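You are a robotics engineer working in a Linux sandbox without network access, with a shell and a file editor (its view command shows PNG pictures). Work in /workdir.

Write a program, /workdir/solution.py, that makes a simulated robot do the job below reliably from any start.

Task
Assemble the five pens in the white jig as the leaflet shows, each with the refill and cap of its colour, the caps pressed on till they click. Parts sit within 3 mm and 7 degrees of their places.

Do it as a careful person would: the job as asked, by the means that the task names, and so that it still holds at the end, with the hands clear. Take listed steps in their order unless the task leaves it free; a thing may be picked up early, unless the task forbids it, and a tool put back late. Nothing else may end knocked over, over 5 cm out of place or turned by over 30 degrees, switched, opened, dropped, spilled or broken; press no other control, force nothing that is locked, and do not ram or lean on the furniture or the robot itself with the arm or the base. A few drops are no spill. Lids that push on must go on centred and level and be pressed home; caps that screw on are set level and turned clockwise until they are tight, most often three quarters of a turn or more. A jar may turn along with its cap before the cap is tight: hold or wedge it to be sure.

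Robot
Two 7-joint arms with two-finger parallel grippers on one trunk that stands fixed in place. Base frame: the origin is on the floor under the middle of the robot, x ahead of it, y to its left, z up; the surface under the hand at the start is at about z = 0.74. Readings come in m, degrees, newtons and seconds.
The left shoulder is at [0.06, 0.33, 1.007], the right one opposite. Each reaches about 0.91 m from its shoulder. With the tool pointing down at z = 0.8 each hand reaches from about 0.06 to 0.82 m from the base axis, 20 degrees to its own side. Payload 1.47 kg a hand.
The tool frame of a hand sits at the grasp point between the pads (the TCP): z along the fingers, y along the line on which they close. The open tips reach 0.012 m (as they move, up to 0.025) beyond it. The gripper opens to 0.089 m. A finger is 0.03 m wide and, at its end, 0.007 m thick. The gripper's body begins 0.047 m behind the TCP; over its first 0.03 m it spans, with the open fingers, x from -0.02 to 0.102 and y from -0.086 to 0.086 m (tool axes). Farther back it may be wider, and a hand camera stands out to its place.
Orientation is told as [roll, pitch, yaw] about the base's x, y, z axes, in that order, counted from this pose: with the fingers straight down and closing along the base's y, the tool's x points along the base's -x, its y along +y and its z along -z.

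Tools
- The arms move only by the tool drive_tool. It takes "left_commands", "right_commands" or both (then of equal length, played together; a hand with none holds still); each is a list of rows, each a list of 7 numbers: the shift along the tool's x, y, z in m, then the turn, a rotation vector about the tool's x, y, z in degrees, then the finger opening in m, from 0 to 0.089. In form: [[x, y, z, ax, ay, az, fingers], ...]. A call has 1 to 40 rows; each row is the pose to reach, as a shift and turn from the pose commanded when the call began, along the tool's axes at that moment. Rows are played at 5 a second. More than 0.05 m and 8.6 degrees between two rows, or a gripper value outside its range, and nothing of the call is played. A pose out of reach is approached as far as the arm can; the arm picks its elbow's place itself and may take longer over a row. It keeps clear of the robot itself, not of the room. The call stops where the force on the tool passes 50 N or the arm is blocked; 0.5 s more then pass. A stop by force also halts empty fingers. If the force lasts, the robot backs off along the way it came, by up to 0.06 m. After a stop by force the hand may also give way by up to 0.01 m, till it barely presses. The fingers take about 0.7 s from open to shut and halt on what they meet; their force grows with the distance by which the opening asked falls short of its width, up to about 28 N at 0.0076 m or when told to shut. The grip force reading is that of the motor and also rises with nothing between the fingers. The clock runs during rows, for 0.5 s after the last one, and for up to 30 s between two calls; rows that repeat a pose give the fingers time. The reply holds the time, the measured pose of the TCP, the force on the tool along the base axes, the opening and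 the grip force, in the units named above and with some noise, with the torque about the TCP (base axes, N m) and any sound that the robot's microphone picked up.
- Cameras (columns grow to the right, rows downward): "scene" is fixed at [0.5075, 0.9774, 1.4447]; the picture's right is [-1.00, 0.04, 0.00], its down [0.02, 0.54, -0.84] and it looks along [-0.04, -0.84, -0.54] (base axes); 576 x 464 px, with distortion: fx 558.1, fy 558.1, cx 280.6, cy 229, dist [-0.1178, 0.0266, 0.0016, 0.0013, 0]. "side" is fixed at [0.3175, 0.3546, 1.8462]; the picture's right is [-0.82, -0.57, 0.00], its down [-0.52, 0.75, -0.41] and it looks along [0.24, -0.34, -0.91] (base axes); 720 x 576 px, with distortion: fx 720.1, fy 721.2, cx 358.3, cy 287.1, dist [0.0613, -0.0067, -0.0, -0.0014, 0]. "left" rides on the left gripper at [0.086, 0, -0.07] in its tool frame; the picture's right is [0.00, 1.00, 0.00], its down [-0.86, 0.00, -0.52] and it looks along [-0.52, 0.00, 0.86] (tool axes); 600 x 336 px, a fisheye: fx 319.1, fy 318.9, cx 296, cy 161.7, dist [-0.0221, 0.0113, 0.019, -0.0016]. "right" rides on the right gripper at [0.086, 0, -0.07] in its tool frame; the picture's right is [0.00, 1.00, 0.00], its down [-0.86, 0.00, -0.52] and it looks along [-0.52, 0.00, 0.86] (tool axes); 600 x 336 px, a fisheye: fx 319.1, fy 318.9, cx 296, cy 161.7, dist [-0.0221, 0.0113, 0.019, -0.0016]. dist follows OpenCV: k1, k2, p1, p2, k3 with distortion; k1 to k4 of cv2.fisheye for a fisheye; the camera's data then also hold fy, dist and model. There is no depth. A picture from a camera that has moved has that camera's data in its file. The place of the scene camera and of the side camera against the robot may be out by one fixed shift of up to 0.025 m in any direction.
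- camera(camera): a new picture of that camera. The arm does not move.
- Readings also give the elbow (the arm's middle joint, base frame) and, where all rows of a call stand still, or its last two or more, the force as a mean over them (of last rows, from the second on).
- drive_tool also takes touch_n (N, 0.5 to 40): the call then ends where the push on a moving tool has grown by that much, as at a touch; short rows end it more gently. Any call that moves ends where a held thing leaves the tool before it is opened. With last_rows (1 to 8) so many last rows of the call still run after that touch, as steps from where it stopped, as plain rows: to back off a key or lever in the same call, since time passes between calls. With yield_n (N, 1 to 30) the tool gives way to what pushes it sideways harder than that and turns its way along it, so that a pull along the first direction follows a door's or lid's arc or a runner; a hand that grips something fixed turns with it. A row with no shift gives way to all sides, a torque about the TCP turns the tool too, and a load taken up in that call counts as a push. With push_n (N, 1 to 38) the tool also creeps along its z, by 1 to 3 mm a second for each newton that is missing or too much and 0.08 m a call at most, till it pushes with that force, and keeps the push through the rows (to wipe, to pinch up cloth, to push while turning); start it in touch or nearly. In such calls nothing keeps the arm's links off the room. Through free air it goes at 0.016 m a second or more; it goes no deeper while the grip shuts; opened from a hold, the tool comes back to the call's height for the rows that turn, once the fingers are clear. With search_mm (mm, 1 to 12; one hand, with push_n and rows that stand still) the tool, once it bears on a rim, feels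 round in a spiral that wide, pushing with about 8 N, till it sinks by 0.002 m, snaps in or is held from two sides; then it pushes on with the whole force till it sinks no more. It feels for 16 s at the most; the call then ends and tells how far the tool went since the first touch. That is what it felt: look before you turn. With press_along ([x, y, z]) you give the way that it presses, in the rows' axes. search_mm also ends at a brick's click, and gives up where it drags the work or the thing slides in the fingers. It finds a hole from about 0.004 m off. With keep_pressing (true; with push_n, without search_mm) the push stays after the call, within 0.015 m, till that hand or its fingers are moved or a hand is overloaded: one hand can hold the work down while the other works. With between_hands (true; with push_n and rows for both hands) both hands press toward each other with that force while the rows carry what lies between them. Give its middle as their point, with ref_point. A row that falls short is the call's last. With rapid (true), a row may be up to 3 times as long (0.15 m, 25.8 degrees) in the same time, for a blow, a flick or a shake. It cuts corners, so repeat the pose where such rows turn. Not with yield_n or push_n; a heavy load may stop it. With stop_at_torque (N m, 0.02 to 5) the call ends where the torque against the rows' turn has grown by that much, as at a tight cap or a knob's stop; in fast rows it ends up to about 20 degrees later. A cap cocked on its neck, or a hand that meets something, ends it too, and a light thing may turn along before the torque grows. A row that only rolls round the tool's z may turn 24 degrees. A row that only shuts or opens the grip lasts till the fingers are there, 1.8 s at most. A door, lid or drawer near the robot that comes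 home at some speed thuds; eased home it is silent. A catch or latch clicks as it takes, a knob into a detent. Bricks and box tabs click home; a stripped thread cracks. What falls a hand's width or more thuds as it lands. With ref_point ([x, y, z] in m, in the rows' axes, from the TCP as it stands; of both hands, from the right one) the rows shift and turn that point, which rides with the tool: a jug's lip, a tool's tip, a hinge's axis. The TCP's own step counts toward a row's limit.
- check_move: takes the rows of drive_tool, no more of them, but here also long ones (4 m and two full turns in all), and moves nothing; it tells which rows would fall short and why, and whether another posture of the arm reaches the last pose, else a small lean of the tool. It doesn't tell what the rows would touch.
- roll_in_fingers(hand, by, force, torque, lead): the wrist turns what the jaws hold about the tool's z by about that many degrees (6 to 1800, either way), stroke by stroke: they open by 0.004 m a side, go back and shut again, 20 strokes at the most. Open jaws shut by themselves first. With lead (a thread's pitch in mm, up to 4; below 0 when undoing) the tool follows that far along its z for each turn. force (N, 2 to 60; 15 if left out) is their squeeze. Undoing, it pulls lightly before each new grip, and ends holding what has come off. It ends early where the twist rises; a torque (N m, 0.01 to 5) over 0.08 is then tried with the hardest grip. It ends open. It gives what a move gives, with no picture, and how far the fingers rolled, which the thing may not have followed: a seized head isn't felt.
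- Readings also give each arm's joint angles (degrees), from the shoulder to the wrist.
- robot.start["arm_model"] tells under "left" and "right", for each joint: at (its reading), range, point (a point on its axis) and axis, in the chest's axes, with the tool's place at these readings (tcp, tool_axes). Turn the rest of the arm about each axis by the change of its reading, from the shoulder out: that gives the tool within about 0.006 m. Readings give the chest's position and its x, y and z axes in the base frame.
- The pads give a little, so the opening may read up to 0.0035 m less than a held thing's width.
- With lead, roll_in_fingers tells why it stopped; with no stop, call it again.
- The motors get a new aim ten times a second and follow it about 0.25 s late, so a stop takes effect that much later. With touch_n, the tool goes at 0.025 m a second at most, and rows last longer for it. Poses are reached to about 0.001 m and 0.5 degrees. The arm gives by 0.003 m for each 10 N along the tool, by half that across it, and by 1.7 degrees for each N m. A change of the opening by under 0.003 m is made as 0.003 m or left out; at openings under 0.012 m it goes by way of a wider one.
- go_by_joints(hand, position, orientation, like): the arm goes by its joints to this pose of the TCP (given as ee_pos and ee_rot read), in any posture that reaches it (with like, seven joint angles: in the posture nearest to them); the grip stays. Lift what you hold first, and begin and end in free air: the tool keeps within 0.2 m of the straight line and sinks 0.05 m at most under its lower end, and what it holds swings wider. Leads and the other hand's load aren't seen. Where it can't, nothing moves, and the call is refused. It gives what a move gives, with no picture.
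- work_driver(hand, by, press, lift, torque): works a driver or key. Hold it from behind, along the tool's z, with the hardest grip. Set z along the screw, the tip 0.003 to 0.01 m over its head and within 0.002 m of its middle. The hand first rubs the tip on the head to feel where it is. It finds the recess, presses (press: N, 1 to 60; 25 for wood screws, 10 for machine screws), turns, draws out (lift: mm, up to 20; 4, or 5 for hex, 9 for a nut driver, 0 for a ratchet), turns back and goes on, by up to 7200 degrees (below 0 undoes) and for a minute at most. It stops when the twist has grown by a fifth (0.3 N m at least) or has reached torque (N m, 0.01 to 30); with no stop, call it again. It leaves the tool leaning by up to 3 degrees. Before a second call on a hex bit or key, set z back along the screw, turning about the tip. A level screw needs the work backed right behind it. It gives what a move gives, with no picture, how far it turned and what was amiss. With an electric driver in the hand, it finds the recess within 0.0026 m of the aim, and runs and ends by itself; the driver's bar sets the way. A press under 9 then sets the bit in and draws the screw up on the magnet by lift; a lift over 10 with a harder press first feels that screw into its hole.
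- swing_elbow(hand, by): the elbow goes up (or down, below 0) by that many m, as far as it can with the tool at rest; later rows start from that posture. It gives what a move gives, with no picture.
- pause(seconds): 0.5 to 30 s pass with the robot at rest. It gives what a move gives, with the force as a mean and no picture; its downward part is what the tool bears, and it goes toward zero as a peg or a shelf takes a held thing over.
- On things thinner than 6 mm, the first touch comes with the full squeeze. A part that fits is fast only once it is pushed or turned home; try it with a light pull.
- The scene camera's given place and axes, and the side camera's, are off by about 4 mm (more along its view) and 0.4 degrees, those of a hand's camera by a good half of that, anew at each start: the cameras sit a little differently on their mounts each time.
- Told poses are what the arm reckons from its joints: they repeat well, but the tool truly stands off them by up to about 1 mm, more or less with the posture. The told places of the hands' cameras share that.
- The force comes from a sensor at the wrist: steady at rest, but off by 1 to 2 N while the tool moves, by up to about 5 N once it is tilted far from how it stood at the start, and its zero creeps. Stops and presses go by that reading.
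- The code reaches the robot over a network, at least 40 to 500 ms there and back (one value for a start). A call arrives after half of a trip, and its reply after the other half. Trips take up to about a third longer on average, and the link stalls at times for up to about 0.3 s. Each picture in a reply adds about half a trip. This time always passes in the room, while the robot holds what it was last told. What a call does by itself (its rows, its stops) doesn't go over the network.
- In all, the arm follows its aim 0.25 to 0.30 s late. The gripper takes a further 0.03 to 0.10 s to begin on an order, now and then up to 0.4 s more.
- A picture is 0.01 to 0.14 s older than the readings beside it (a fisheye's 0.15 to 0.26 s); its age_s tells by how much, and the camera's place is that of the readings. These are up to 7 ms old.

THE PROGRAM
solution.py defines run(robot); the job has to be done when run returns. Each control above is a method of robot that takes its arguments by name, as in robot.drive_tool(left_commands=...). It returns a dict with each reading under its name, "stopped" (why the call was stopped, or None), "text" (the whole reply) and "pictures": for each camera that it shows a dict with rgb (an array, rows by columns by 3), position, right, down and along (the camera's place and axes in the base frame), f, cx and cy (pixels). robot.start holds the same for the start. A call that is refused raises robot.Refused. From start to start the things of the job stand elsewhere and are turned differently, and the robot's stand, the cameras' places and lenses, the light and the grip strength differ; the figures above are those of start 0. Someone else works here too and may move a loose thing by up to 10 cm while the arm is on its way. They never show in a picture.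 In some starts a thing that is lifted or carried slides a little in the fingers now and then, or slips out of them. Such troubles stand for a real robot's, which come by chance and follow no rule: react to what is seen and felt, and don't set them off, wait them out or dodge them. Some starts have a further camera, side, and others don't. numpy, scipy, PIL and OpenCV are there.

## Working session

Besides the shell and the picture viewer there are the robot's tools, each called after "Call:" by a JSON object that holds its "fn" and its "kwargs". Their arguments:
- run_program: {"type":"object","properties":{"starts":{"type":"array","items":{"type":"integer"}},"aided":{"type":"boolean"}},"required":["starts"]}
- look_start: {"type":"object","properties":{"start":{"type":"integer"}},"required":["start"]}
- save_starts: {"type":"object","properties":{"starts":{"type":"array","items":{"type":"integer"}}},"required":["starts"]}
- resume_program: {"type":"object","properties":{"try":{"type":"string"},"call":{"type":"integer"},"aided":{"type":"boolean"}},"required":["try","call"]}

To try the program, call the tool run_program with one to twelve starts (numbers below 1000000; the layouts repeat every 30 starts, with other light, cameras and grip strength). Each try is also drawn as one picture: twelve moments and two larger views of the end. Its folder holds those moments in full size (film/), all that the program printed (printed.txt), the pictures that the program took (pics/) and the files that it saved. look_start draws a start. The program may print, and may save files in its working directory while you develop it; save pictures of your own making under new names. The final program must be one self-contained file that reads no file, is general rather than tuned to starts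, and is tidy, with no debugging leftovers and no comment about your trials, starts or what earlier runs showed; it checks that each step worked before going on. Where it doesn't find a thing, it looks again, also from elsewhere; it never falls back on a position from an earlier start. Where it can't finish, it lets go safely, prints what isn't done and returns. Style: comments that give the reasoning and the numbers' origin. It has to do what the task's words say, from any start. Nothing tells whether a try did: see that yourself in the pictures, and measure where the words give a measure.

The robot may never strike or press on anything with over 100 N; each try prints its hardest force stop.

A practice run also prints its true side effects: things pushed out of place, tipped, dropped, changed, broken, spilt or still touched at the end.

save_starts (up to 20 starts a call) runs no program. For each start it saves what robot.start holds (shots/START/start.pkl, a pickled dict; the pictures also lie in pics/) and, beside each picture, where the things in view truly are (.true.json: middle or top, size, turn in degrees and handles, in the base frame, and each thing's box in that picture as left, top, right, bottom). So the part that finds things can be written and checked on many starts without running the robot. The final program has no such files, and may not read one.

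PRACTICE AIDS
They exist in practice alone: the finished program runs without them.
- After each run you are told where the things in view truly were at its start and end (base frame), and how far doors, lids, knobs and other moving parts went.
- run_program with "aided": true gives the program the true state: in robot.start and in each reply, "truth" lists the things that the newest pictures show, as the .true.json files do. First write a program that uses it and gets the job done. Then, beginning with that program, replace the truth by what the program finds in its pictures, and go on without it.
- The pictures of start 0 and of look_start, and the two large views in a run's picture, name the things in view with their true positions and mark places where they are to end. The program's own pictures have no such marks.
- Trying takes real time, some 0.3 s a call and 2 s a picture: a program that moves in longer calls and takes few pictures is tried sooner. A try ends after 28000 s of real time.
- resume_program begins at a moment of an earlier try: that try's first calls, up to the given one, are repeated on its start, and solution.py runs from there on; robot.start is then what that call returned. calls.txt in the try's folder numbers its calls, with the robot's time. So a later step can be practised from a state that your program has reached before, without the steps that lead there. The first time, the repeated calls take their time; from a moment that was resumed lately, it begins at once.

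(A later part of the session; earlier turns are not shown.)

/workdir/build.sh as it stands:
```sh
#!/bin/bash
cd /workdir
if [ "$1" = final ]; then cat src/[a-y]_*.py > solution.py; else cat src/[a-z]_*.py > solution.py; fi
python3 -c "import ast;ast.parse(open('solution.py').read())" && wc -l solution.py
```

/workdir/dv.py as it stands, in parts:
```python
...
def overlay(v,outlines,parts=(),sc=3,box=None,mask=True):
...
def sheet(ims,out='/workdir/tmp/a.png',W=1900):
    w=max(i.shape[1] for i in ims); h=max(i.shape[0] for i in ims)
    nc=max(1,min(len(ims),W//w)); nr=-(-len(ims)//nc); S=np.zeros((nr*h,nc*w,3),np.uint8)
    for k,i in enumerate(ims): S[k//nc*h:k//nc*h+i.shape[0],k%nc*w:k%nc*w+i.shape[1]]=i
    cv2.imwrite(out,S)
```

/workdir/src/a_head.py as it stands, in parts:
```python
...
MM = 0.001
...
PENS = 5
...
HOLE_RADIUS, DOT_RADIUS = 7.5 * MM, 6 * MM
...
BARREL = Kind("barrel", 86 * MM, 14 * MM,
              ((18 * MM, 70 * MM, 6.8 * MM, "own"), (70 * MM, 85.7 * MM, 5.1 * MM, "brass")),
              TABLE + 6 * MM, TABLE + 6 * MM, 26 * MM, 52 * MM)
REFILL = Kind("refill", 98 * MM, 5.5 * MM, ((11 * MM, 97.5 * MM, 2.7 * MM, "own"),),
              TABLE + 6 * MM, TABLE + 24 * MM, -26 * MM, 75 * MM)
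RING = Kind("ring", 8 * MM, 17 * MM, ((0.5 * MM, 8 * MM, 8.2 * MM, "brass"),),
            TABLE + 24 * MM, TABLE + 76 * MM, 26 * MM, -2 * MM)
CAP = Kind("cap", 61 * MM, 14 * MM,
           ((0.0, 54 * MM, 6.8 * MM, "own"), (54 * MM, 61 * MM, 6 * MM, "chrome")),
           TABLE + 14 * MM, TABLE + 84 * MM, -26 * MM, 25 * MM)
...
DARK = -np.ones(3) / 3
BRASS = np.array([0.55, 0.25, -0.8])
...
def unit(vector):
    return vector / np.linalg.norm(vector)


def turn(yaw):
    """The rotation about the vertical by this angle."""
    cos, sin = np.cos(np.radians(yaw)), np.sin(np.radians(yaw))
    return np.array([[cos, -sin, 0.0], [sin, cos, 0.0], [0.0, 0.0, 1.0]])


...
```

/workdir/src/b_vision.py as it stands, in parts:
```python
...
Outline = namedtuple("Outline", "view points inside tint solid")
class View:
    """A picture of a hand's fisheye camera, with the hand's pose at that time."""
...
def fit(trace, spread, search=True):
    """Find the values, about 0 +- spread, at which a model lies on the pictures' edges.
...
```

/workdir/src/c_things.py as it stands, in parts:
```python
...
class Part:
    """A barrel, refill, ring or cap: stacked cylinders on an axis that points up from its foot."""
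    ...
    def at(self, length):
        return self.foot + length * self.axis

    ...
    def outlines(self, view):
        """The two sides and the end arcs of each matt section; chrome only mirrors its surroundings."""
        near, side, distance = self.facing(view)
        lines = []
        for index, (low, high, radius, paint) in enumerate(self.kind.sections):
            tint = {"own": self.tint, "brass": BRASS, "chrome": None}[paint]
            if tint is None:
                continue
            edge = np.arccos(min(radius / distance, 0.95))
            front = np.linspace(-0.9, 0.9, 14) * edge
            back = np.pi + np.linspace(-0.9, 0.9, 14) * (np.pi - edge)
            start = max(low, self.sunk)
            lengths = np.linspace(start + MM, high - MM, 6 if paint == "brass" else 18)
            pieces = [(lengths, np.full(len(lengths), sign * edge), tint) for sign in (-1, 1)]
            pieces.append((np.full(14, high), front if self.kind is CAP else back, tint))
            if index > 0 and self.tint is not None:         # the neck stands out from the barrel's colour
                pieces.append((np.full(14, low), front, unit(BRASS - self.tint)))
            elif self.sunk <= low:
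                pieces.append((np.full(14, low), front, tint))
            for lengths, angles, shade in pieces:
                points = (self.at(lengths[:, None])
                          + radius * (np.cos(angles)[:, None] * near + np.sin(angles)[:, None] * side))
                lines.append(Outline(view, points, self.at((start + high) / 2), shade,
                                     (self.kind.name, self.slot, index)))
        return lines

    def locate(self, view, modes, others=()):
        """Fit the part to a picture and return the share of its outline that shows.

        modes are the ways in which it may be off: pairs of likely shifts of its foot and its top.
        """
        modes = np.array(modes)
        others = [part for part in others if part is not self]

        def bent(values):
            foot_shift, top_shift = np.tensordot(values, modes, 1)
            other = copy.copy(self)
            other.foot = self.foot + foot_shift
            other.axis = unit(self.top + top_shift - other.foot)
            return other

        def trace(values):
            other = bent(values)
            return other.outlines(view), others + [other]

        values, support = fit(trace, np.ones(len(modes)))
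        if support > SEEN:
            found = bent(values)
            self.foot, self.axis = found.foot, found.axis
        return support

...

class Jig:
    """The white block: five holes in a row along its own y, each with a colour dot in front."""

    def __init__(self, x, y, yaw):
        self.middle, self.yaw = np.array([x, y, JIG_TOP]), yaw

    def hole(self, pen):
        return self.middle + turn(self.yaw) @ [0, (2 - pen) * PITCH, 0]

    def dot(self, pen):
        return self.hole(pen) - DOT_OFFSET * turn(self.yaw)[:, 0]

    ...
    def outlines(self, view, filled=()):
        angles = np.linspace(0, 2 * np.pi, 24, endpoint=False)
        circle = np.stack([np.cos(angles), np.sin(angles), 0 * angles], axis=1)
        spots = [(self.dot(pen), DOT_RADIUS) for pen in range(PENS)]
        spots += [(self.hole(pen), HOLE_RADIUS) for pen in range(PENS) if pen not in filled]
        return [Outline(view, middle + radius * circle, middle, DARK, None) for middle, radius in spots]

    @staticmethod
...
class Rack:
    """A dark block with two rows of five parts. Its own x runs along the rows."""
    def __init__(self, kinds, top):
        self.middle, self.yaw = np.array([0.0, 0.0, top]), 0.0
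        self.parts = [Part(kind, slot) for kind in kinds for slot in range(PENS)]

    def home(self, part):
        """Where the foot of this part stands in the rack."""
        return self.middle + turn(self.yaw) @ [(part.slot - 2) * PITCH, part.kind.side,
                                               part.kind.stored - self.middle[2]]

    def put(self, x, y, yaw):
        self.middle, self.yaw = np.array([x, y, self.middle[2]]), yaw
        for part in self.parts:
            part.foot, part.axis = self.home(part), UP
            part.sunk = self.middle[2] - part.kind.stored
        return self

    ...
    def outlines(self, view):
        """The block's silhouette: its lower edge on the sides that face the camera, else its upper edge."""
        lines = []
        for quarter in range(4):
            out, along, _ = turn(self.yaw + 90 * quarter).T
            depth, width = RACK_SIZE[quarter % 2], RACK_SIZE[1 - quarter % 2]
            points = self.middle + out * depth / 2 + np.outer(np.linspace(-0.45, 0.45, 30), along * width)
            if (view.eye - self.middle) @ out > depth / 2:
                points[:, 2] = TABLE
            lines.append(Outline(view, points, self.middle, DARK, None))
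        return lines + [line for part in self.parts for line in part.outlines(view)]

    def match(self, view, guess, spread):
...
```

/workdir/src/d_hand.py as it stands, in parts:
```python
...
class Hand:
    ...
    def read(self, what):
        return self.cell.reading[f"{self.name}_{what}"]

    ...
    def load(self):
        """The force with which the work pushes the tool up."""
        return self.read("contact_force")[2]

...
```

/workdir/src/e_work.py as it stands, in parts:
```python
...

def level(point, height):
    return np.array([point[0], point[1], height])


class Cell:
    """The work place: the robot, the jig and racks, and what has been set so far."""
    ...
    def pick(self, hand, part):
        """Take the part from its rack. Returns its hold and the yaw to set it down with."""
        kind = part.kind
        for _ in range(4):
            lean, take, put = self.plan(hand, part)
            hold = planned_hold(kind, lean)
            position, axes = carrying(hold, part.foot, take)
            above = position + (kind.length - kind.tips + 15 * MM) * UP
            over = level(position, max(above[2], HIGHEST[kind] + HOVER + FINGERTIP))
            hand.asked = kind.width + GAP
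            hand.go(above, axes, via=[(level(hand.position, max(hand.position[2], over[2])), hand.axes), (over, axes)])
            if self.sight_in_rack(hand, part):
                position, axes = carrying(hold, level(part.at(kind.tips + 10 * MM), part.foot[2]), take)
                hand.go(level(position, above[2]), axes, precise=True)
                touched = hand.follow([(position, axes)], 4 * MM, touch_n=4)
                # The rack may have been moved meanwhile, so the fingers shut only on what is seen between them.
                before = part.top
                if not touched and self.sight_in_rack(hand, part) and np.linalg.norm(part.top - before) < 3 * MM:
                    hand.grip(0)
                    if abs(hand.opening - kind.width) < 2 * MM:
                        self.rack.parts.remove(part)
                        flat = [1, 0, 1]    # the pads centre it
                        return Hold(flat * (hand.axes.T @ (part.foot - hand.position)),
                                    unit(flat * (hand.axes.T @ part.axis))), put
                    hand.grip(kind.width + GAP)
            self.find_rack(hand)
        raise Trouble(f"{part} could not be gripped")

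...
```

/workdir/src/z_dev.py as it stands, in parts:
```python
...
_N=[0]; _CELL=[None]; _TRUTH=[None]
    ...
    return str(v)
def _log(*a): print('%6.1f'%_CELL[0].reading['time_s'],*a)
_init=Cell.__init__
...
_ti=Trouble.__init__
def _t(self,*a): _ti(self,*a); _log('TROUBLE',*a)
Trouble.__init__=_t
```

```bash
cd /workdir && cat >> dv.py <<'E'
KINDS={k.name:k for k in (BARREL,REFILL,RING,CAP)}
def _parts(l):
    o=[]
    for n,slot,pen,foot,axis,sunk,tint in l:
        p=Part(KINDS[n],slot); p.pen,p.foot,p.axis,p.sunk,p.tint=pen,foot,axis,sunk,tint; o.append(p)
    return o
def rv(run,n):
    d=pickle.load(open(glob.glob('/workdir/runs/%03d_*/v%03d.pkl'%(run,n))[0],'rb'))
    v=View(d['picture'],d['position'],d['axes'],d['opening'],d['mount'],d['gain']); v.rgb=d['picture']['rgb']; v.truth=d['truth']; v.d=d
    v.built=_parts(d['built']); v.jig=d['jig'] and Jig(*d['jig']); v.rack=None
    if d['rack']:
        v.rack=Rack((),d['rack'][1]); v.rack.put(*d['rack'][0]); v.rack.parts=_parts(d['rack'][2])
    return v
E
cat > sv.py <<'E'
# sv.py run scale box n n n : show views with the model known before the look
from dv import *
run=int(sys.argv[1]); sc=int(sys.argv[2]); box=tuple(map(int,sys.argv[3].split(','))) if ',' in sys.argv[3] else None
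ims=[]
for a in sys.argv[4:]:
    raw=a.endswith('r'); n=int(a.rstrip('r'))
    v=rv(run,n); ps=v.built+(v.rack.parts if v.rack and v.rack.middle[0] else [])
    ol=[l for p in v.built for l in p.outlines(v)]+(v.rack.outlines(v) if v.rack and v.rack.middle[0] else [])
    im=overlay(v,[] if raw else ol,ps,sc,box,mask=not raw).copy(); cv2.putText(im,str(n),(5,20),0,0.7,(0,255,255),2); ims.append(im)
sheet(ims)
E
grep -E "plan|locate|set_down" runs/012_start0/printed.txt | cut -c1-170 | head -70; python3 sv.py 12 3 200,100,400,336 47 47r 43r 44r 45r 46
```

```text
  32.6 plan the barrel of pen 2 -> (0, -25, -45) 
  35.7    locate the barrel of pen 2 0.95 dfoot [-0. -0.  0.] dtop [ 0.1  0.  -0. ] tilt 0.1 true-est [ 0.6 -0.4  0. ] tilt 0
  44.2    locate the barrel of pen 2 0.81 dfoot [0. 0. 0.] dtop [ 0.1 -0.  -0. ] tilt 0.1 true-est [ 0.1 -0.3  0. ] tilt 0
  51.7    locate the barrel of pen 2 0.74 dfoot [ 0.1  0.4 -0. ] dtop [ 0.1  0.4 -0. ] tilt 0.1 true-est [0.4 0.6 0.2] tilt 0
  61.5 set_down the barrel of pen 2 -> ([0.6372 0.0197 0.79  ], foot [ 0.1  0.3 76.6] lean 0.4 side -0.0) 
  65.7    locate the barrel of pen 2 0.97 dfoot [ 0.1 -0.1  0. ] dtop [ 0.4 -0.1 -0. ] tilt 0.2 true-est [0.4 0.3 0. ] tilt 0
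  65.7 plan the barrel of pen 4 -> (4, -25, -50) 
  69.2    locate the barrel of pen 4 0.77 dfoot [-0.  -0.1  0. ] dtop [ 0.4  0.1 -0. ] tilt 0.3 true-est [0.5 0.3 0. ] tilt 0
  77.7    locate the barrel of pen 4 0.77 dfoot [ 0. -0.  0.] dtop [ 0.4  0.  -0. ] tilt 0.3 true-est [0.6 0.1 0. ] tilt 0
  85.6    locate the barrel of pen 4 0.81 dfoot [-0.1  0.3  0. ] dtop [0.3 0.3 0. ] tilt 0.3 true-est [0.5 0.1 0.2] tilt 0
  95.3 set_down the barrel of pen 4 -> ([ 0.6372 -0.0602  0.79  ], foot [ 5.3  0.1 76.6] lean 4.5 side 0.2) 
  99.5    locate the barrel of pen 4 0.96 dfoot [ 0.  -0.2  0. ] dtop [ 0.3 -0.3 -0. ] tilt 0.2 true-est [0.7 0.3 0. ] tilt 0
  99.5 plan the barrel of pen 5 -> (8, -25, -45) 
 103.5    locate the barrel of pen 5 0.87 dfoot [0. 0. 0.] dtop [ 0.1  0.1 -0. ] tilt 0.0 true-est [0.3 0.6 0. ] tilt 0
 111.9    locate the barrel of pen 5 0.70 dfoot [0.  0.1 0. ] dtop [ 0.4 -0.1 -0. ] tilt 0.3 true-est [0.1 0.7 0. ] tilt 0
 120.4    locate the barrel of pen 5 0.68 dfoot [ 0.2  0.6 -0.1] dtop [ 0.1  0.5 -0.1] tilt 0.2 true-est [-0.2  0.3  0.3] tilt 1
 130.2 set_down the barrel of pen 5 -> ([ 0.6372 -0.0998  0.79  ], foot [ 9.3  0.6 75.9] lean 8.3 side -0.1) 
 134.3    locate the barrel of pen 5 0.84 dfoot [ 0.1 -0.2  0. ] dtop [ 0.4 -0.2 -0. ] tilt 0.2 true-est [0.8 0.2 0. ] tilt 0
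 134.3 plan the barrel of pen 1 -> (0, -25, -45) 
 138.3    locate the barrel of pen 1 0.96 dfoot [0.  0.1 0. ] dtop [-0.1  0.3 -0. ] tilt 0.2 true-est [ 0.6 -0.1  0. ] tilt 0
 146.8    locate the barrel of pen 1 0.75 dfoot [0.  0.1 0. ] dtop [ 0.1  0.1 -0. ] tilt 0.0 true-est [0.1 0.3 0. ] tilt 0
 154.1    locate the barrel of pen 1 0.93 dfoot [ 0.1  0.6 -0. ] dtop [ 0.3  0.5 -0. ] tilt 0.2 true-est [-0.5 -0.3  0.5] tilt 0
 163.6 set_down the barrel of pen 1 -> ([0.6372 0.0597 0.79  ], foot [-0.6  0.5 77.1] lean -0.1 side 0.1) 
 167.8    locate the barrel of pen 1 0.97 dfoot [ 0.2 -0.   0. ] dtop [ 0.3  0.3 -0. ] tilt 0.2 true-est [0.7 0.1 0. ] tilt 0
 167.8 plan the barrel of pen 3 -> (0, -20, -50) 
 171.0    locate the barrel of pen 3 0.82 dfoot [-0.  -0.1  0. ] dtop [-0.2  0.2 -0. ] tilt 0.2 true-est [0.4 0.4 0. ] tilt 0
 179.4    locate the barrel of pen 3 0.44 dfoot [0. 0. 0.] dtop [0. 0. 0.] tilt 0.0 true-est [0.3 0.1 0. ] tilt 0
 189.2 plan the barrel of pen 3 -> (0, -20, -50) 
 192.4    locate the barrel of pen 3 0.83 dfoot [-0. -0.  0.] dtop [-0.2  0.2 -0. ] tilt 0.2 true-est [0.3 0.4 0. ] tilt 0
 198.2    locate the barrel of pen 3 0.45 dfoot [-0. -0.  0.] dtop [-0.2 -0.2 -0. ] tilt 0.2 true-est [0.3 0.2 0. ] tilt 0
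 206.2    locate the barrel of pen 3 0.86 dfoot [0.3 0.1 0. ] dtop [0.4 0.2 0. ] tilt 0.3 true-est [0.1 0.6 0.6] tilt 0
 216.0 set_down the barrel of pen 3 -> ([ 0.6371 -0.0203  0.79  ], foot [ 0.6  0.3 76.9] lean 0.2 side 0.1) 
 220.1    locate the barrel of pen 3 0.81 dfoot [-0.  -0.1  0. ] dtop [ 0.3  0.1 -0. ] tilt 0.2 true-est [0.7 0.2 0. ] tilt 0
 220.1 plan the refill of pen 4 -> (8, -35, -50) 
 223.4    locate the refill of pen 4 0.96 dfoot [0.1 0.2 0. ] dtop [-0.2 -0.4 -0. ] tilt 0.4 true-est [0.1 0.3 0. ] tilt 1
 231.2    locate the refill of pen 4 0.98 dfoot [0.2 0.2 0. ] dtop [-0.2 -0.4 -0. ] tilt 0.4 true-est [-0.1  0.   0. ] tilt 1
 238.7    locate the refill of pen 4 1.00 dfoot [-0.9  1.2  0. ] dtop [-0.   0.3  0. ] tilt 0.5 true-est [ 1.1 -0.2 -0.6] tilt 1
 238.7    locate the barrel of pen 4 0.88 dfoot [ 0.1 -0.1  0. ] dtop [ 0.4 -0.2 -0. ] tilt 0.2 true-est [0.9 0.5 0. ] tilt 0
 250.6 set_down the refill of pen 4 -> ([ 0.6368 -0.0604  0.79  ], foot [14.   0.1 98.7] lean 9.0 side 0.0) 
 253.5    locate the barrel of pen 4 0.92 dfoot [-0.1 -0.2  0. ] dtop [ 0.3 -0.2 -0. ] tilt 0.3 true-est [0.7 0.4 0. ] tilt 0
 253.5    locate the refill of pen 4 0.90 dfoot [0.1 0.1 0. ] dtop [-1.  -0.2 -0. ] tilt 0.4 true-est [ 1.  -0.6  0. ] tilt 1
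 253.5 plan the refill of pen 1 -> (0, -30, -45) 
 256.9    locate the refill of pen 1 1.00 dfoot [0.2 0.3 0. ] dtop [ 1.1 -1.  -0. ] tilt 0.9 true-est [ 0.3 -0.2  0. ] tilt 1
 264.6    locate the refill of pen 1 0.73 dfoot [0.1 0.1 0. ] dtop [-0.6 -0.1 -0. ] tilt 0.4 true-est [ 1.3 -0.6  0. ] tilt 1
 271.4    locate the refill of pen 1 0.86 dfoot [ 1.  -0.4  0. ] dtop [ 0.3 -0.   0. ] tilt 0.6 true-est [ 0.8 -1.1 -0.9] tilt 1
 271.4    locate the barrel of pen 1 0.94 dfoot [0.2 0.1 0. ] dtop [ 0.4  0.3 -0. ] tilt 0.2 true-est [0.7 0.2 0. ] tilt 0
 283.1 set_down the refill of pen 1 -> ([0.637  0.0596 0.79  ], foot [ 1.2  0.4 99.9] lean -0.6 side -0.1) 
 286.2    locate the barrel of pen 1 0.92 dfoot [0.3 0.2 0. ] dtop [ 0.7  0.2 -0. ] tilt 0.3 true-est [0.8 0.4 0. ] tilt 1
 286.2    locate the refill of pen 1 1.00 dfoot [0. 0. 0.] dtop [-0.5  0.3  0. ] tilt 0.2 true-est [0.9 0.2 0. ] tilt 1
 286.2 plan the refill of pen 3 -> (4, -30, -50) 
 289.1    locate the refill of pen 3 0.89 dfoot [0.1 0.2 0. ] dtop [-0.6 -0.3 -0. ] tilt 0.5 true-est [ 0.6 -0.1  0. ] tilt 1
 296.7    locate the refill of pen 3 0.40 dfoot [0. 0. 0.] dtop [0. 0. 0.] tilt 0.0 true-est [ 0.4 -0.2  0. ] tilt 1
 304.8 plan the refill of pen 3 -> (4, -30, -50) 
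 308.0    locate the refill of pen 3 0.99 dfoot [0.1 0.2 0. ] dtop [ 0.2 -0.6 -0. ] tilt 0.5 true-est [0.2 0.1 0. ] tilt 1
 315.6    locate the refill of pen 3 0.42 dfoot [0. 0. 0.] dtop [0. 0. 0.] tilt 0.0 true-est [ 0.6 -0.4  0. ] tilt 1
 323.7 plan the refill of pen 3 -> (4, -30, -50) 
 326.9    locate the refill of pen 3 0.90 dfoot [0.1 0.2 0. ] dtop [-0.2 -0.4 -0. ] tilt 0.4 true-est [ 0.7 -0.3  0. ] tilt 1
 334.4    locate the refill of pen 3 0.37 dfoot [0. 0. 0.] dtop [0. 0. 0.] tilt 0.0 true-est [ 0.6 -0.3  0. ] tilt 1
 342.7 plan the refill of pen 3 -> (4, -30, -50) 
 345.9    locate the refill of pen 3 0.92 dfoot [0.1 0.2 0. ] dtop [ 0.1 -0.7 -0. ] tilt 0.5 true-est [0.2 0.2 0. ] tilt 1
 350.9    locate the refill of pen 3 0.42 dfoot [0. 0. 0.] dtop [0. 0. 0.] tilt 0.0 true-est [ 0.6 -0.3  0. ] tilt 1
```

View /workdir/tmp/a.png

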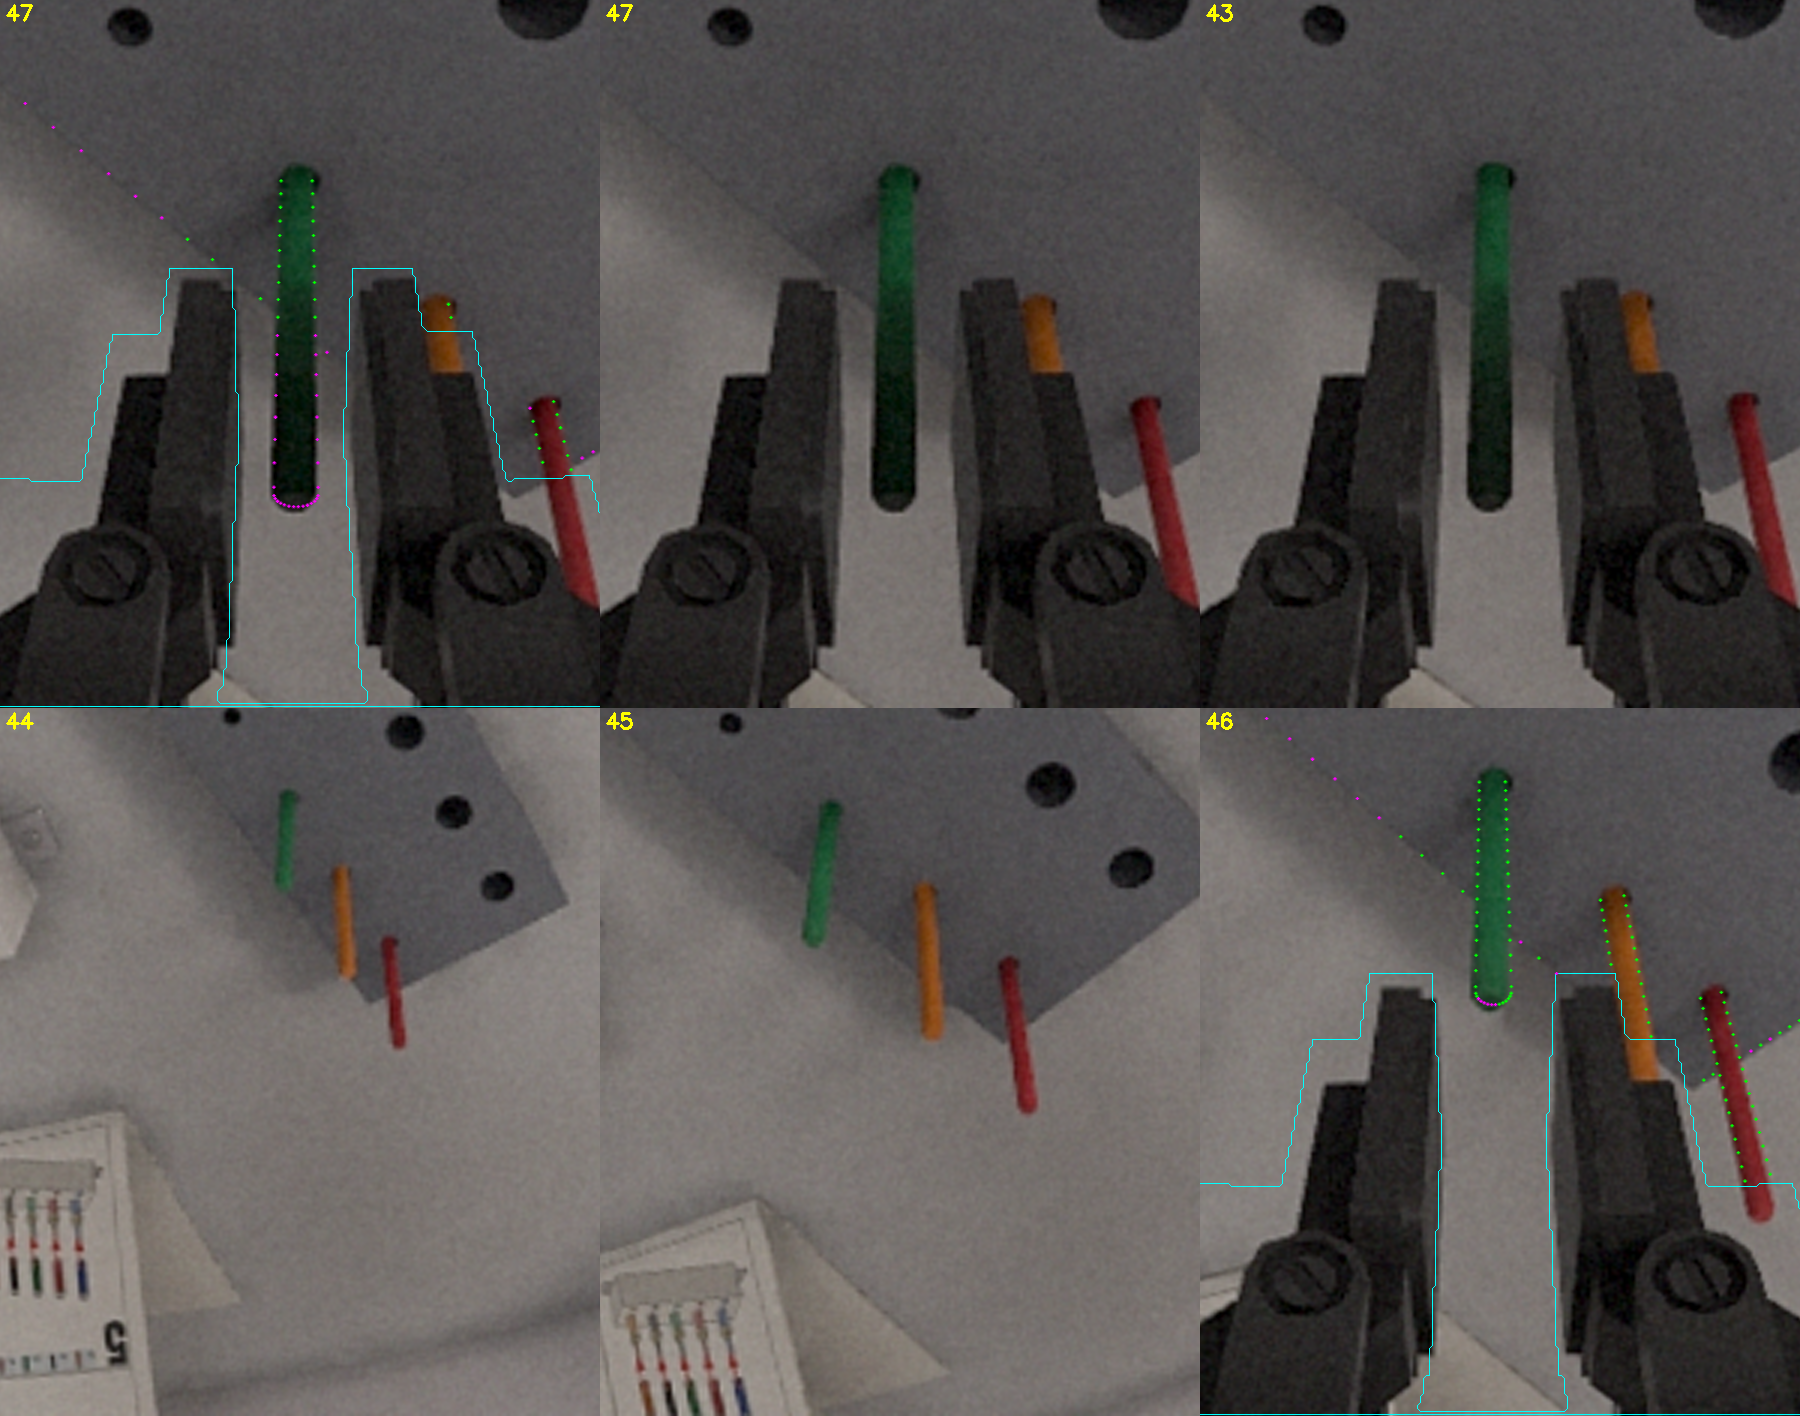

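```bash
cd /workdir && python3 - <<'E'
s=open('src/c_things.py').read()
a=s.index("            edge = np.arccos(min(radius / distance"); b=s.index("    def locate(self")
s=s[:a]+'''            # In the shade between the fingers the colour fades, and only a dark shape is left.
            shade = tint + 0.25 * DARK

            def rim(lengths, angles):
                around = np.outer(np.cos(angles), near) + np.outer(np.sin(angles), side)
                return self.at(np.reshape(lengths, (-1, 1))) + radius * around

            edge = np.arccos(min(radius / distance, 0.95))
            arc = np.linspace(-0.9, 0.9, 14)
            start = max(low, self.sunk)
            lengths = np.linspace(start + MM, high - MM, 6 if paint == "brass" else 18)
            pieces = [(rim(lengths, sign * edge), shade) for sign in (-1, 1)]
            if self.kind is REFILL:                         # it ends in a ball
                beyond = unit(np.cross(self.top - view.eye, side))
                beyond *= np.sign(beyond @ self.axis)
                ball = np.outer(np.cos(arc * 1.5), beyond) + np.outer(np.sin(arc * 1.5), side)
                pieces.append((self.at(high) + radius * ball, shade))
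            elif self.kind is CAP:                          # it ends under the chrome dome
                pieces.append((rim(high, arc * edge), shade))
            else:
                pieces.append((rim(high, np.pi + arc * (np.pi - edge)), shade))
            if index > 0 and self.tint is not None:         # the neck stands out from the barrel's colour
                pieces.append((rim(low, arc * edge), unit(BRASS - self.tint)))
            elif self.sunk <= low:
                pieces.append((rim(low, arc * edge), shade))
            key = (self.kind.name, self.slot, index)
            lines += [Outline(view, points, self.at((start + high) / 2), way, key) for points, way in pieces]
        return lines

'''+s[b:]
s=s.replace('''class Jig:
''','''def dark_spot(view, middle, radius):
    angles = np.linspace(0, 2 * np.pi, 24, endpoint=False)
    circle = np.stack([np.cos(angles), np.sin(angles), 0 * angles], axis=1)
    return Outline(view, middle + radius * circle, middle, DARK, None)


class Jig:
''')
s=s.replace('''        angles = np.linspace(0, 2 * np.pi, 24, endpoint=False)
        circle = np.stack([np.cos(angles), np.sin(angles), 0 * angles], axis=1)
        spots = [(self.dot(pen), DOT_RADIUS) for pen in range(PENS)]
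        spots += [(self.hole(pen), HOLE_RADIUS) for pen in range(PENS) if pen not in filled]
        return [Outline(view, middle + radius * circle, middle, DARK, None) for middle, radius in spots]
''','''        return ([dark_spot(view, self.dot(pen), DOT_RADIUS) for pen in range(PENS)]
                + [dark_spot(view, self.hole(pen), HOLE_RADIUS) for pen in range(PENS) if pen not in filled])
''')
s=s.replace('''        self.parts = [Part(kind, slot) for kind in kinds for slot in range(PENS)]
''','''        self.parts = [Part(kind, slot) for kind in kinds for slot in range(PENS)]
        self.taken = []
''')
s=s.replace('''        return lines + [line for part in self.parts for line in part.outlines(view)]
''','''        for part in self.taken:
            if part.kind in (BARREL, REFILL):               # these leave a hole
                hole = level(self.home(part), self.middle[2])
                lines.append(dark_spot(view, hole, part.kind.width / 2 + 0.6 * MM))
        return lines + [line for part in self.parts for line in part.outlines(view)]
''')
open('src/c_things.py','w').write(s)
s=open('src/a_head.py').read()
s=s.replace("((11 * MM, 97.5 * MM, 2.7 * MM, \"own\"),)","((11 * MM, 95.3 * MM, 2.7 * MM, \"own\"),)")
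s=s.replace('''def turn(yaw):''','''def level(point, height):
    return np.array([point[0], point[1], height])


def turn(yaw):''')
open('src/a_head.py','w').write(s)
s=open('src/e_work.py').read()
s=s.replace('''def level(point, height):
    return np.array([point[0], point[1], height])


''','')
s=s.replace("                        self.rack.parts.remove(part)\n","                        self.rack.parts.remove(part)\n                        self.rack.taken.append(part)\n")
open('src/e_work.py','w').write(s)
s=open('dv.py').read()
s=s.replace("v.rack.parts=_parts(d['rack'][2])","v.rack.parts=_parts(d['rack'][2]); have={(p.kind.name,p.slot) for p in v.rack.parts}; v.rack.taken=[Part(k,i) for k in ((BARREL,REFILL) if d['rack'][1]>0.76 else ()) for i in range(5) if (k.name,i) not in have]")
open('dv.py','w').write(s)
E
cat > tmp/t2.py <<'E'
import sys; sys.path.insert(0,'/workdir')
import dv; from dv import *
# refine the refill's and barrel's dimensions with several views of the standing parts
vs=[rv(12,n) for n in (42,43,46,47,49,50,51,53)]
R0=REFILL
def mk(x):
    dv.REFILL=R0._replace(sections=((0.011,R0.sections[0][1]+x[4],0.0027+x[5],'own'),))
    p=copy.copy(vs[0].rack.parts[0]); p.kind=dv.REFILL; t=p.top+[x[2],x[3],0]; p.foot=p.foot+[x[0],x[1],0]; p.axis=unit(t-p.foot); return p
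x,q=fit(lambda x:([l for v in vs for l in mk(x).outlines(v)],()),[1e-3]*6,search=False); print(x*1000,q)
p=mk(x); ims=[overlay(v,p.outlines(v)+v.rack.outlines(v)[:-3*3],(),3,(200,40,400,300)) for v in vs[1:7]]; sheet(ims)
E
python3 tmp/t2.py
```

```text
[ 0.12610921  0.75755711  1.12918244 -1.19739983  1.34391036  0.03322357] 0.9949927633759426
```

View /workdir/tmp/a.png

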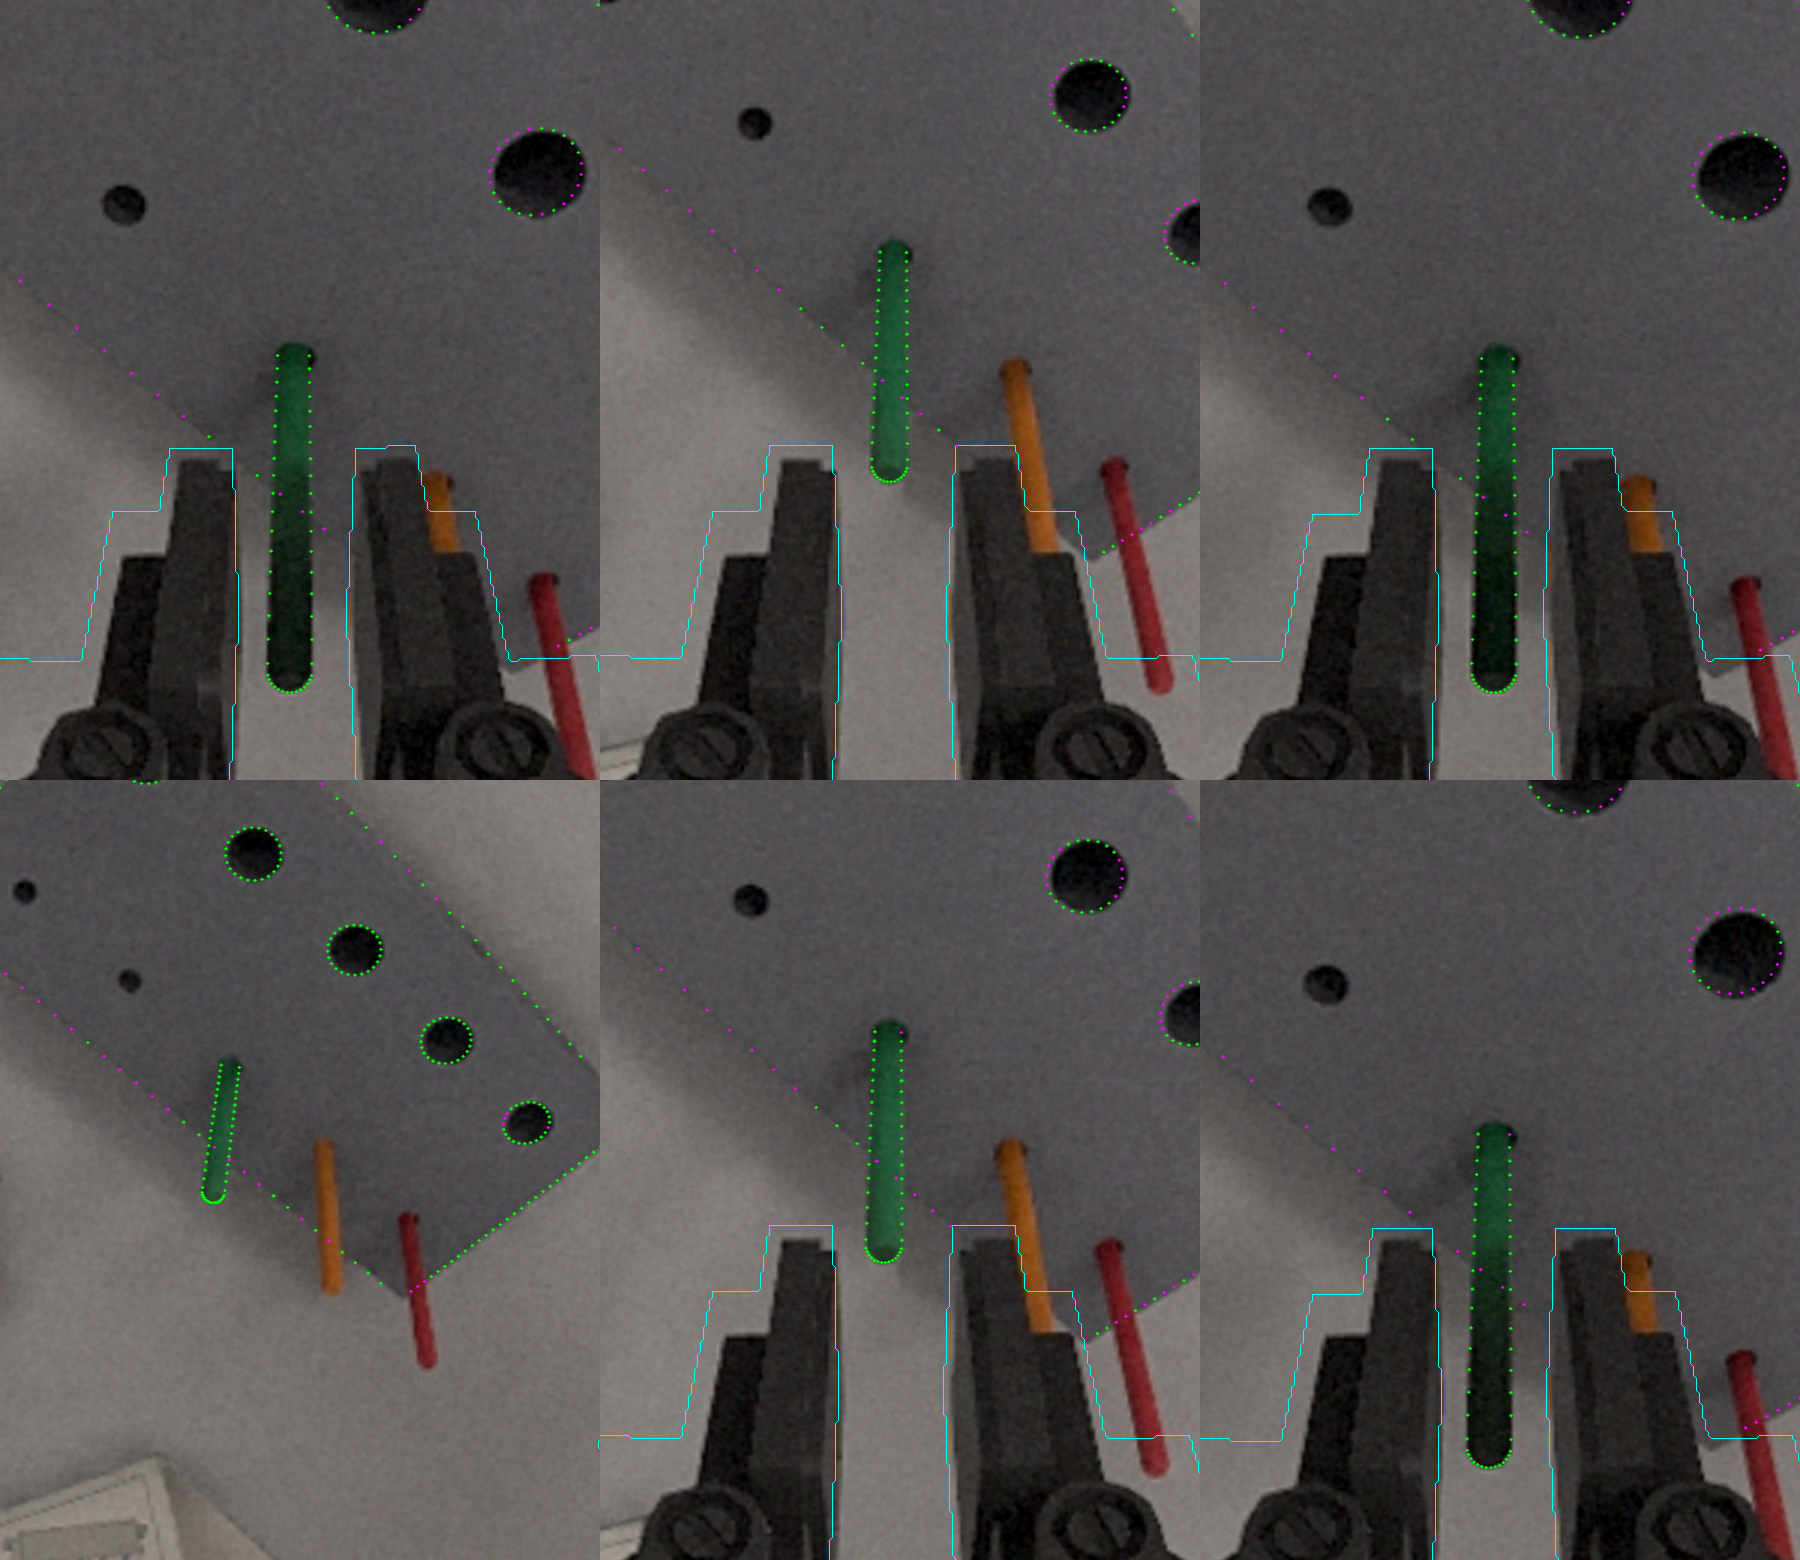

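```bash
cd /workdir && sed -i 's/95.3 \* MM/96.5 * MM/' src/a_head.py && python3 - <<'E'
s=open('/workdir/src/z_dev.py').read()
s=s.replace("def _log(*a): print('%6.1f'%_CELL[0].reading['time_s'],*a)","_LOG=open('log.txt','w')\ndef _log(*a): print('%6.1f'%_CELL[0].reading['time_s'],*a,file=_LOG,flush=True)")
s=s.replace("def _t(self,*a): _ti(self,*a); _log('TROUBLE',*a)","def _t(self,*a): _ti(self,*a); _log('TROUBLE',*a); print('TROUBLE',_N[0],*a)")
open('/workdir/src/z_dev.py','w').write(s)
E
./build.sh
```

```text
1073 solution.py
```

Call:
{"fn": "run_program", "kwargs": {"starts": [0], "aided": true}}

```text
start 0: the program ran to its end; ended at 314 s after 176 calls; force stops 0; side effects: refill orange is still touched; picture: runs/013_start0/film.png
truly, at the start (base frame, m): pen barrel middle [0.666, 0.277, 0.789], turned -78.0 degrees; pen refill middle [0.599, 0.208, 0.795], turned -78.0 degrees; centre ring middle [0.508, -0.201, 0.768], turned -92.0 degrees; pen barrel middle [0.549, 0.251, 0.789], turned -78.0 degrees; pen refill middle [0.717, 0.234, 0.795], turned -78.0 degrees; centre ring middle [0.548, -0.202, 0.768], turned -92.0 degrees; pen barrel middle [0.705, 0.286, 0.789], turned -78.0 degrees; pen refill middle [0.638, 0.217, 0.795], turned -78.0 degrees; centre ring middle [0.588, -0.203, 0.768], turned -92.0 degrees; pen barrel middle [0.588, 0.26, 0.789], turned -78.0 degrees; pen refill middle [0.56, 0.199, 0.795], turned -78.0 degrees; centre ring middle [0.628, -0.205, 0.768], turned -92.0 degrees; pen barrel middle [0.627, 0.269, 0.789], turned -78.0 degrees; pen refill middle [0.678, 0.226, 0.795], turned -78.0 degrees; centre ring middle [0.668, -0.206, 0.768], turned -92.0 degrees; pen cap middle [0.588,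 -0.255, 0.784], turned -92.0 degrees
truly, at the end (base frame, m): pen barrel middle [0.638, 0.06, 0.789], turned -97.0 degrees; pen refill middle [0.637, 0.06, 0.813], turned -92.0 degrees; centre ring middle [0.508, -0.201, 0.768], turned -92.0 degrees; pen barrel middle [0.638, 0.02, 0.789], turned -97.0 degrees; pen refill middle [0.717, 0.237, 0.795], turned -78.0 degrees; centre ring middle [0.548, -0.202, 0.768], turned -92.0 degrees; pen barrel middle [0.638, -0.02, 0.789], turned -107.0 degrees; pen refill middle [0.638, -0.021, 0.813], turned -96.0 degrees; centre ring middle [0.588, -0.203, 0.768], turned -92.0 degrees; pen barrel middle [0.638, -0.06, 0.789], turned -102.0 degrees; pen refill middle [0.638, -0.06, 0.813], turned -92.0 degrees; centre ring middle [0.628, -0.205, 0.768], turned -92.0 degrees; pen barrel middle [0.638, -0.1, 0.789], turned -92.0 degrees; pen refill middle [0.64, -0.103, 0.868], turned -100.0 degrees; centre ring middle [0.668, -0.206, 0.768], turned -92.0 degrees; pen cap middle [0.588, -0.255, 0.784], turned -92.0 degrees
TROUBLE 44 the left hand did not reach [ 0.636 -0.098  0.937]: None
Not finished: the left hand did not reach [ 0.636 -0.098  0.937]: None
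```

```bash
cd /workdir; tail -32 runs/013_start0/log.txt | cut -c1-200; tail -12 runs/013_start0/calls.txt | cut -c1-300; python3 sv.py 13 3 200,60,400,336 42r 43r 44r
```

```text
 263.8    locate the refill of pen 3 0.98 dfoot [-0.  -0.1  0. ] dtop [ 0.6  2.8 -0. ] tilt 1.7 true-est [0.9 0.  0. ] tilt 2
 268.8    drive 12 {'touch_n': 4} [0.6371 0.2215 0.8455] [0.0, -4.0, -30.0] F [0.1, -0.4, 0.1] op 0.0159  
 268.8    look 39 [0.6371 0.2215 0.8455] [0.0, -4.0, -30.0]
 268.8 follow -> True [ 0.6331  0.2442 12.3914]
 268.8    locate the refill of pen 3 0.98 dfoot [-0.2 -0.4  0. ] dtop [-0.1  2.4 -0. ] tilt 1.6 true-est [0.5 0.2 0. ] tilt 2
 270.5 pick the refill of pen 3 -> (foot [  4.1  -0.  100.2] lean 3.1 side 0.0, -50) 
 276.4    look 40 [ 0.6354 -0.0189  0.952 ] [0.1, -3.2, -50.0]
 276.4    locate the refill of pen 3 1.00 dfoot [-0.6  0.7 -0.1] dtop [-0.7  0.9 -0.1] tilt 0.2 true-est [1.3 0.1 0.4] tilt 0
 276.4 sight_held the refill of pen 3 -> foot [  5.1  -0.  100.2] lean 3.0 side 0.1 
 276.4    locate the barrel of pen 3 0.90 dfoot [-0.1 -0.5  0. ] dtop [ 0.1  0.1 -0. ] tilt 0.4 true-est [1.4 0.2 0. ] tilt 0
 287.9    drive 32 {'touch_n': 4} [ 0.6369 -0.0202  0.864 ] [0.0, -3.1, -50.0] F [-0.2, -0.6, 2.7] op 0.0055  
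 287.9 set_down the refill of pen 3 -> ([ 0.6366 -0.02    0.79  ], foot [  5.1  -0.  100.2] lean 3.0 side 0.1) 
 290.6    look 41 [ 0.6362 -0.02    0.9022] [0.1, -3.1, -50.0]
 290.6    locate the barrel of pen 3 0.86 dfoot [-0.  -0.2  0. ] dtop [ 0.1 -0.  -0. ] tilt 0.2 true-est [1.4 0.3 0. ] tilt 0
 290.6    locate the refill of pen 3 0.98 dfoot [-0. -0.  0.] dtop [-0.5 -0.5 -0. ] tilt 0.2 true-est [ 1.6 -0.5  0. ] tilt 0
 290.6 assemble the refill of pen 3 -> None 
 290.6 plan the refill of pen 5 -> (12, -25, -55) 
 294.1    look 42 [0.6752 0.2284 0.883 ] [0.0, -12.0, -25.0]
 294.1 follow -> True [ 0.6323  0.2441 12.046 ]
 294.1    locate the refill of pen 5 1.00 dfoot [0.1 0.1 0. ] dtop [ 1.2 -1.1 -0. ] tilt 1.0 true-est [0.5 0.4 0. ] tilt 2
 301.7    drive 12 {'touch_n': 4} [0.6758 0.2266 0.8461] [0.0, -11.9, -25.0] F [-0.4, 0.0, 0.1] op 0.0159  
 301.7    look 43 [0.6758 0.2266 0.8461] [0.0, -11.9, -25.0]
 301.7 follow -> True [ 0.6326  0.2438 11.9455]
 301.7    locate the refill of pen 5 0.98 dfoot [0.1 0.2 0. ] dtop [ 1. -1. -0.] tilt 0.9 true-est [0.4 0.7 0. ] tilt 2
 303.4 pick the refill of pen 5 -> (foot [19.5  0.  98.2] lean 12.7 side -0.0, -55) 
 309.6    look 44 [ 0.6365 -0.0982  0.9529] [0.0, -12.7, -54.8]
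 309.6    locate the refill of pen 5 0.87 dfoot [-3.7  4.3 -0.1] dtop [-0.9  0.9 -0.2] tilt 2.5 true-est [ 3.3 -3.3 -9.7] tilt 1
 309.6 sight_held the refill of pen 5 -> foot [25.  -0.5 97. ] lean 15.2 side 0.2 
 309.6    locate the barrel of pen 5 0.88 dfoot [ 0.2 -0.1  0. ] dtop [ 0.1  0.6 -0. ] tilt 0.4 true-est [ 1.5 -0.2  0. ] tilt 0
 311.4    drive 3 {} [ 0.636  -0.0982  0.9412] [0.1, -15.5, -55.3] F [-0.2, 0.2, 4.1] op 0.0055  
 312.7    drive 3 {} [ 0.6366 -0.0988  0.9408] [-0.1, -15.8, -54.8] F [-0.6, 0.4, 8.2] op 0.0055  
 314.1 TROUBLE the left hand did not reach [ 0.636 -0.098  0.937]: None
165 296.0 s drive_tool
166 297.3 s drive_tool
167 298.6 s drive_tool
168 301.7 s drive_tool
169 301.9 s camera
170 303.4 s drive_tool
171 305.9 s drive_tool
172 309.6 s drive_tool
173 309.8 s camera
174 311.4 s drive_tool
175 312.7 s drive_tool
176 314.1 s drive_tool
```

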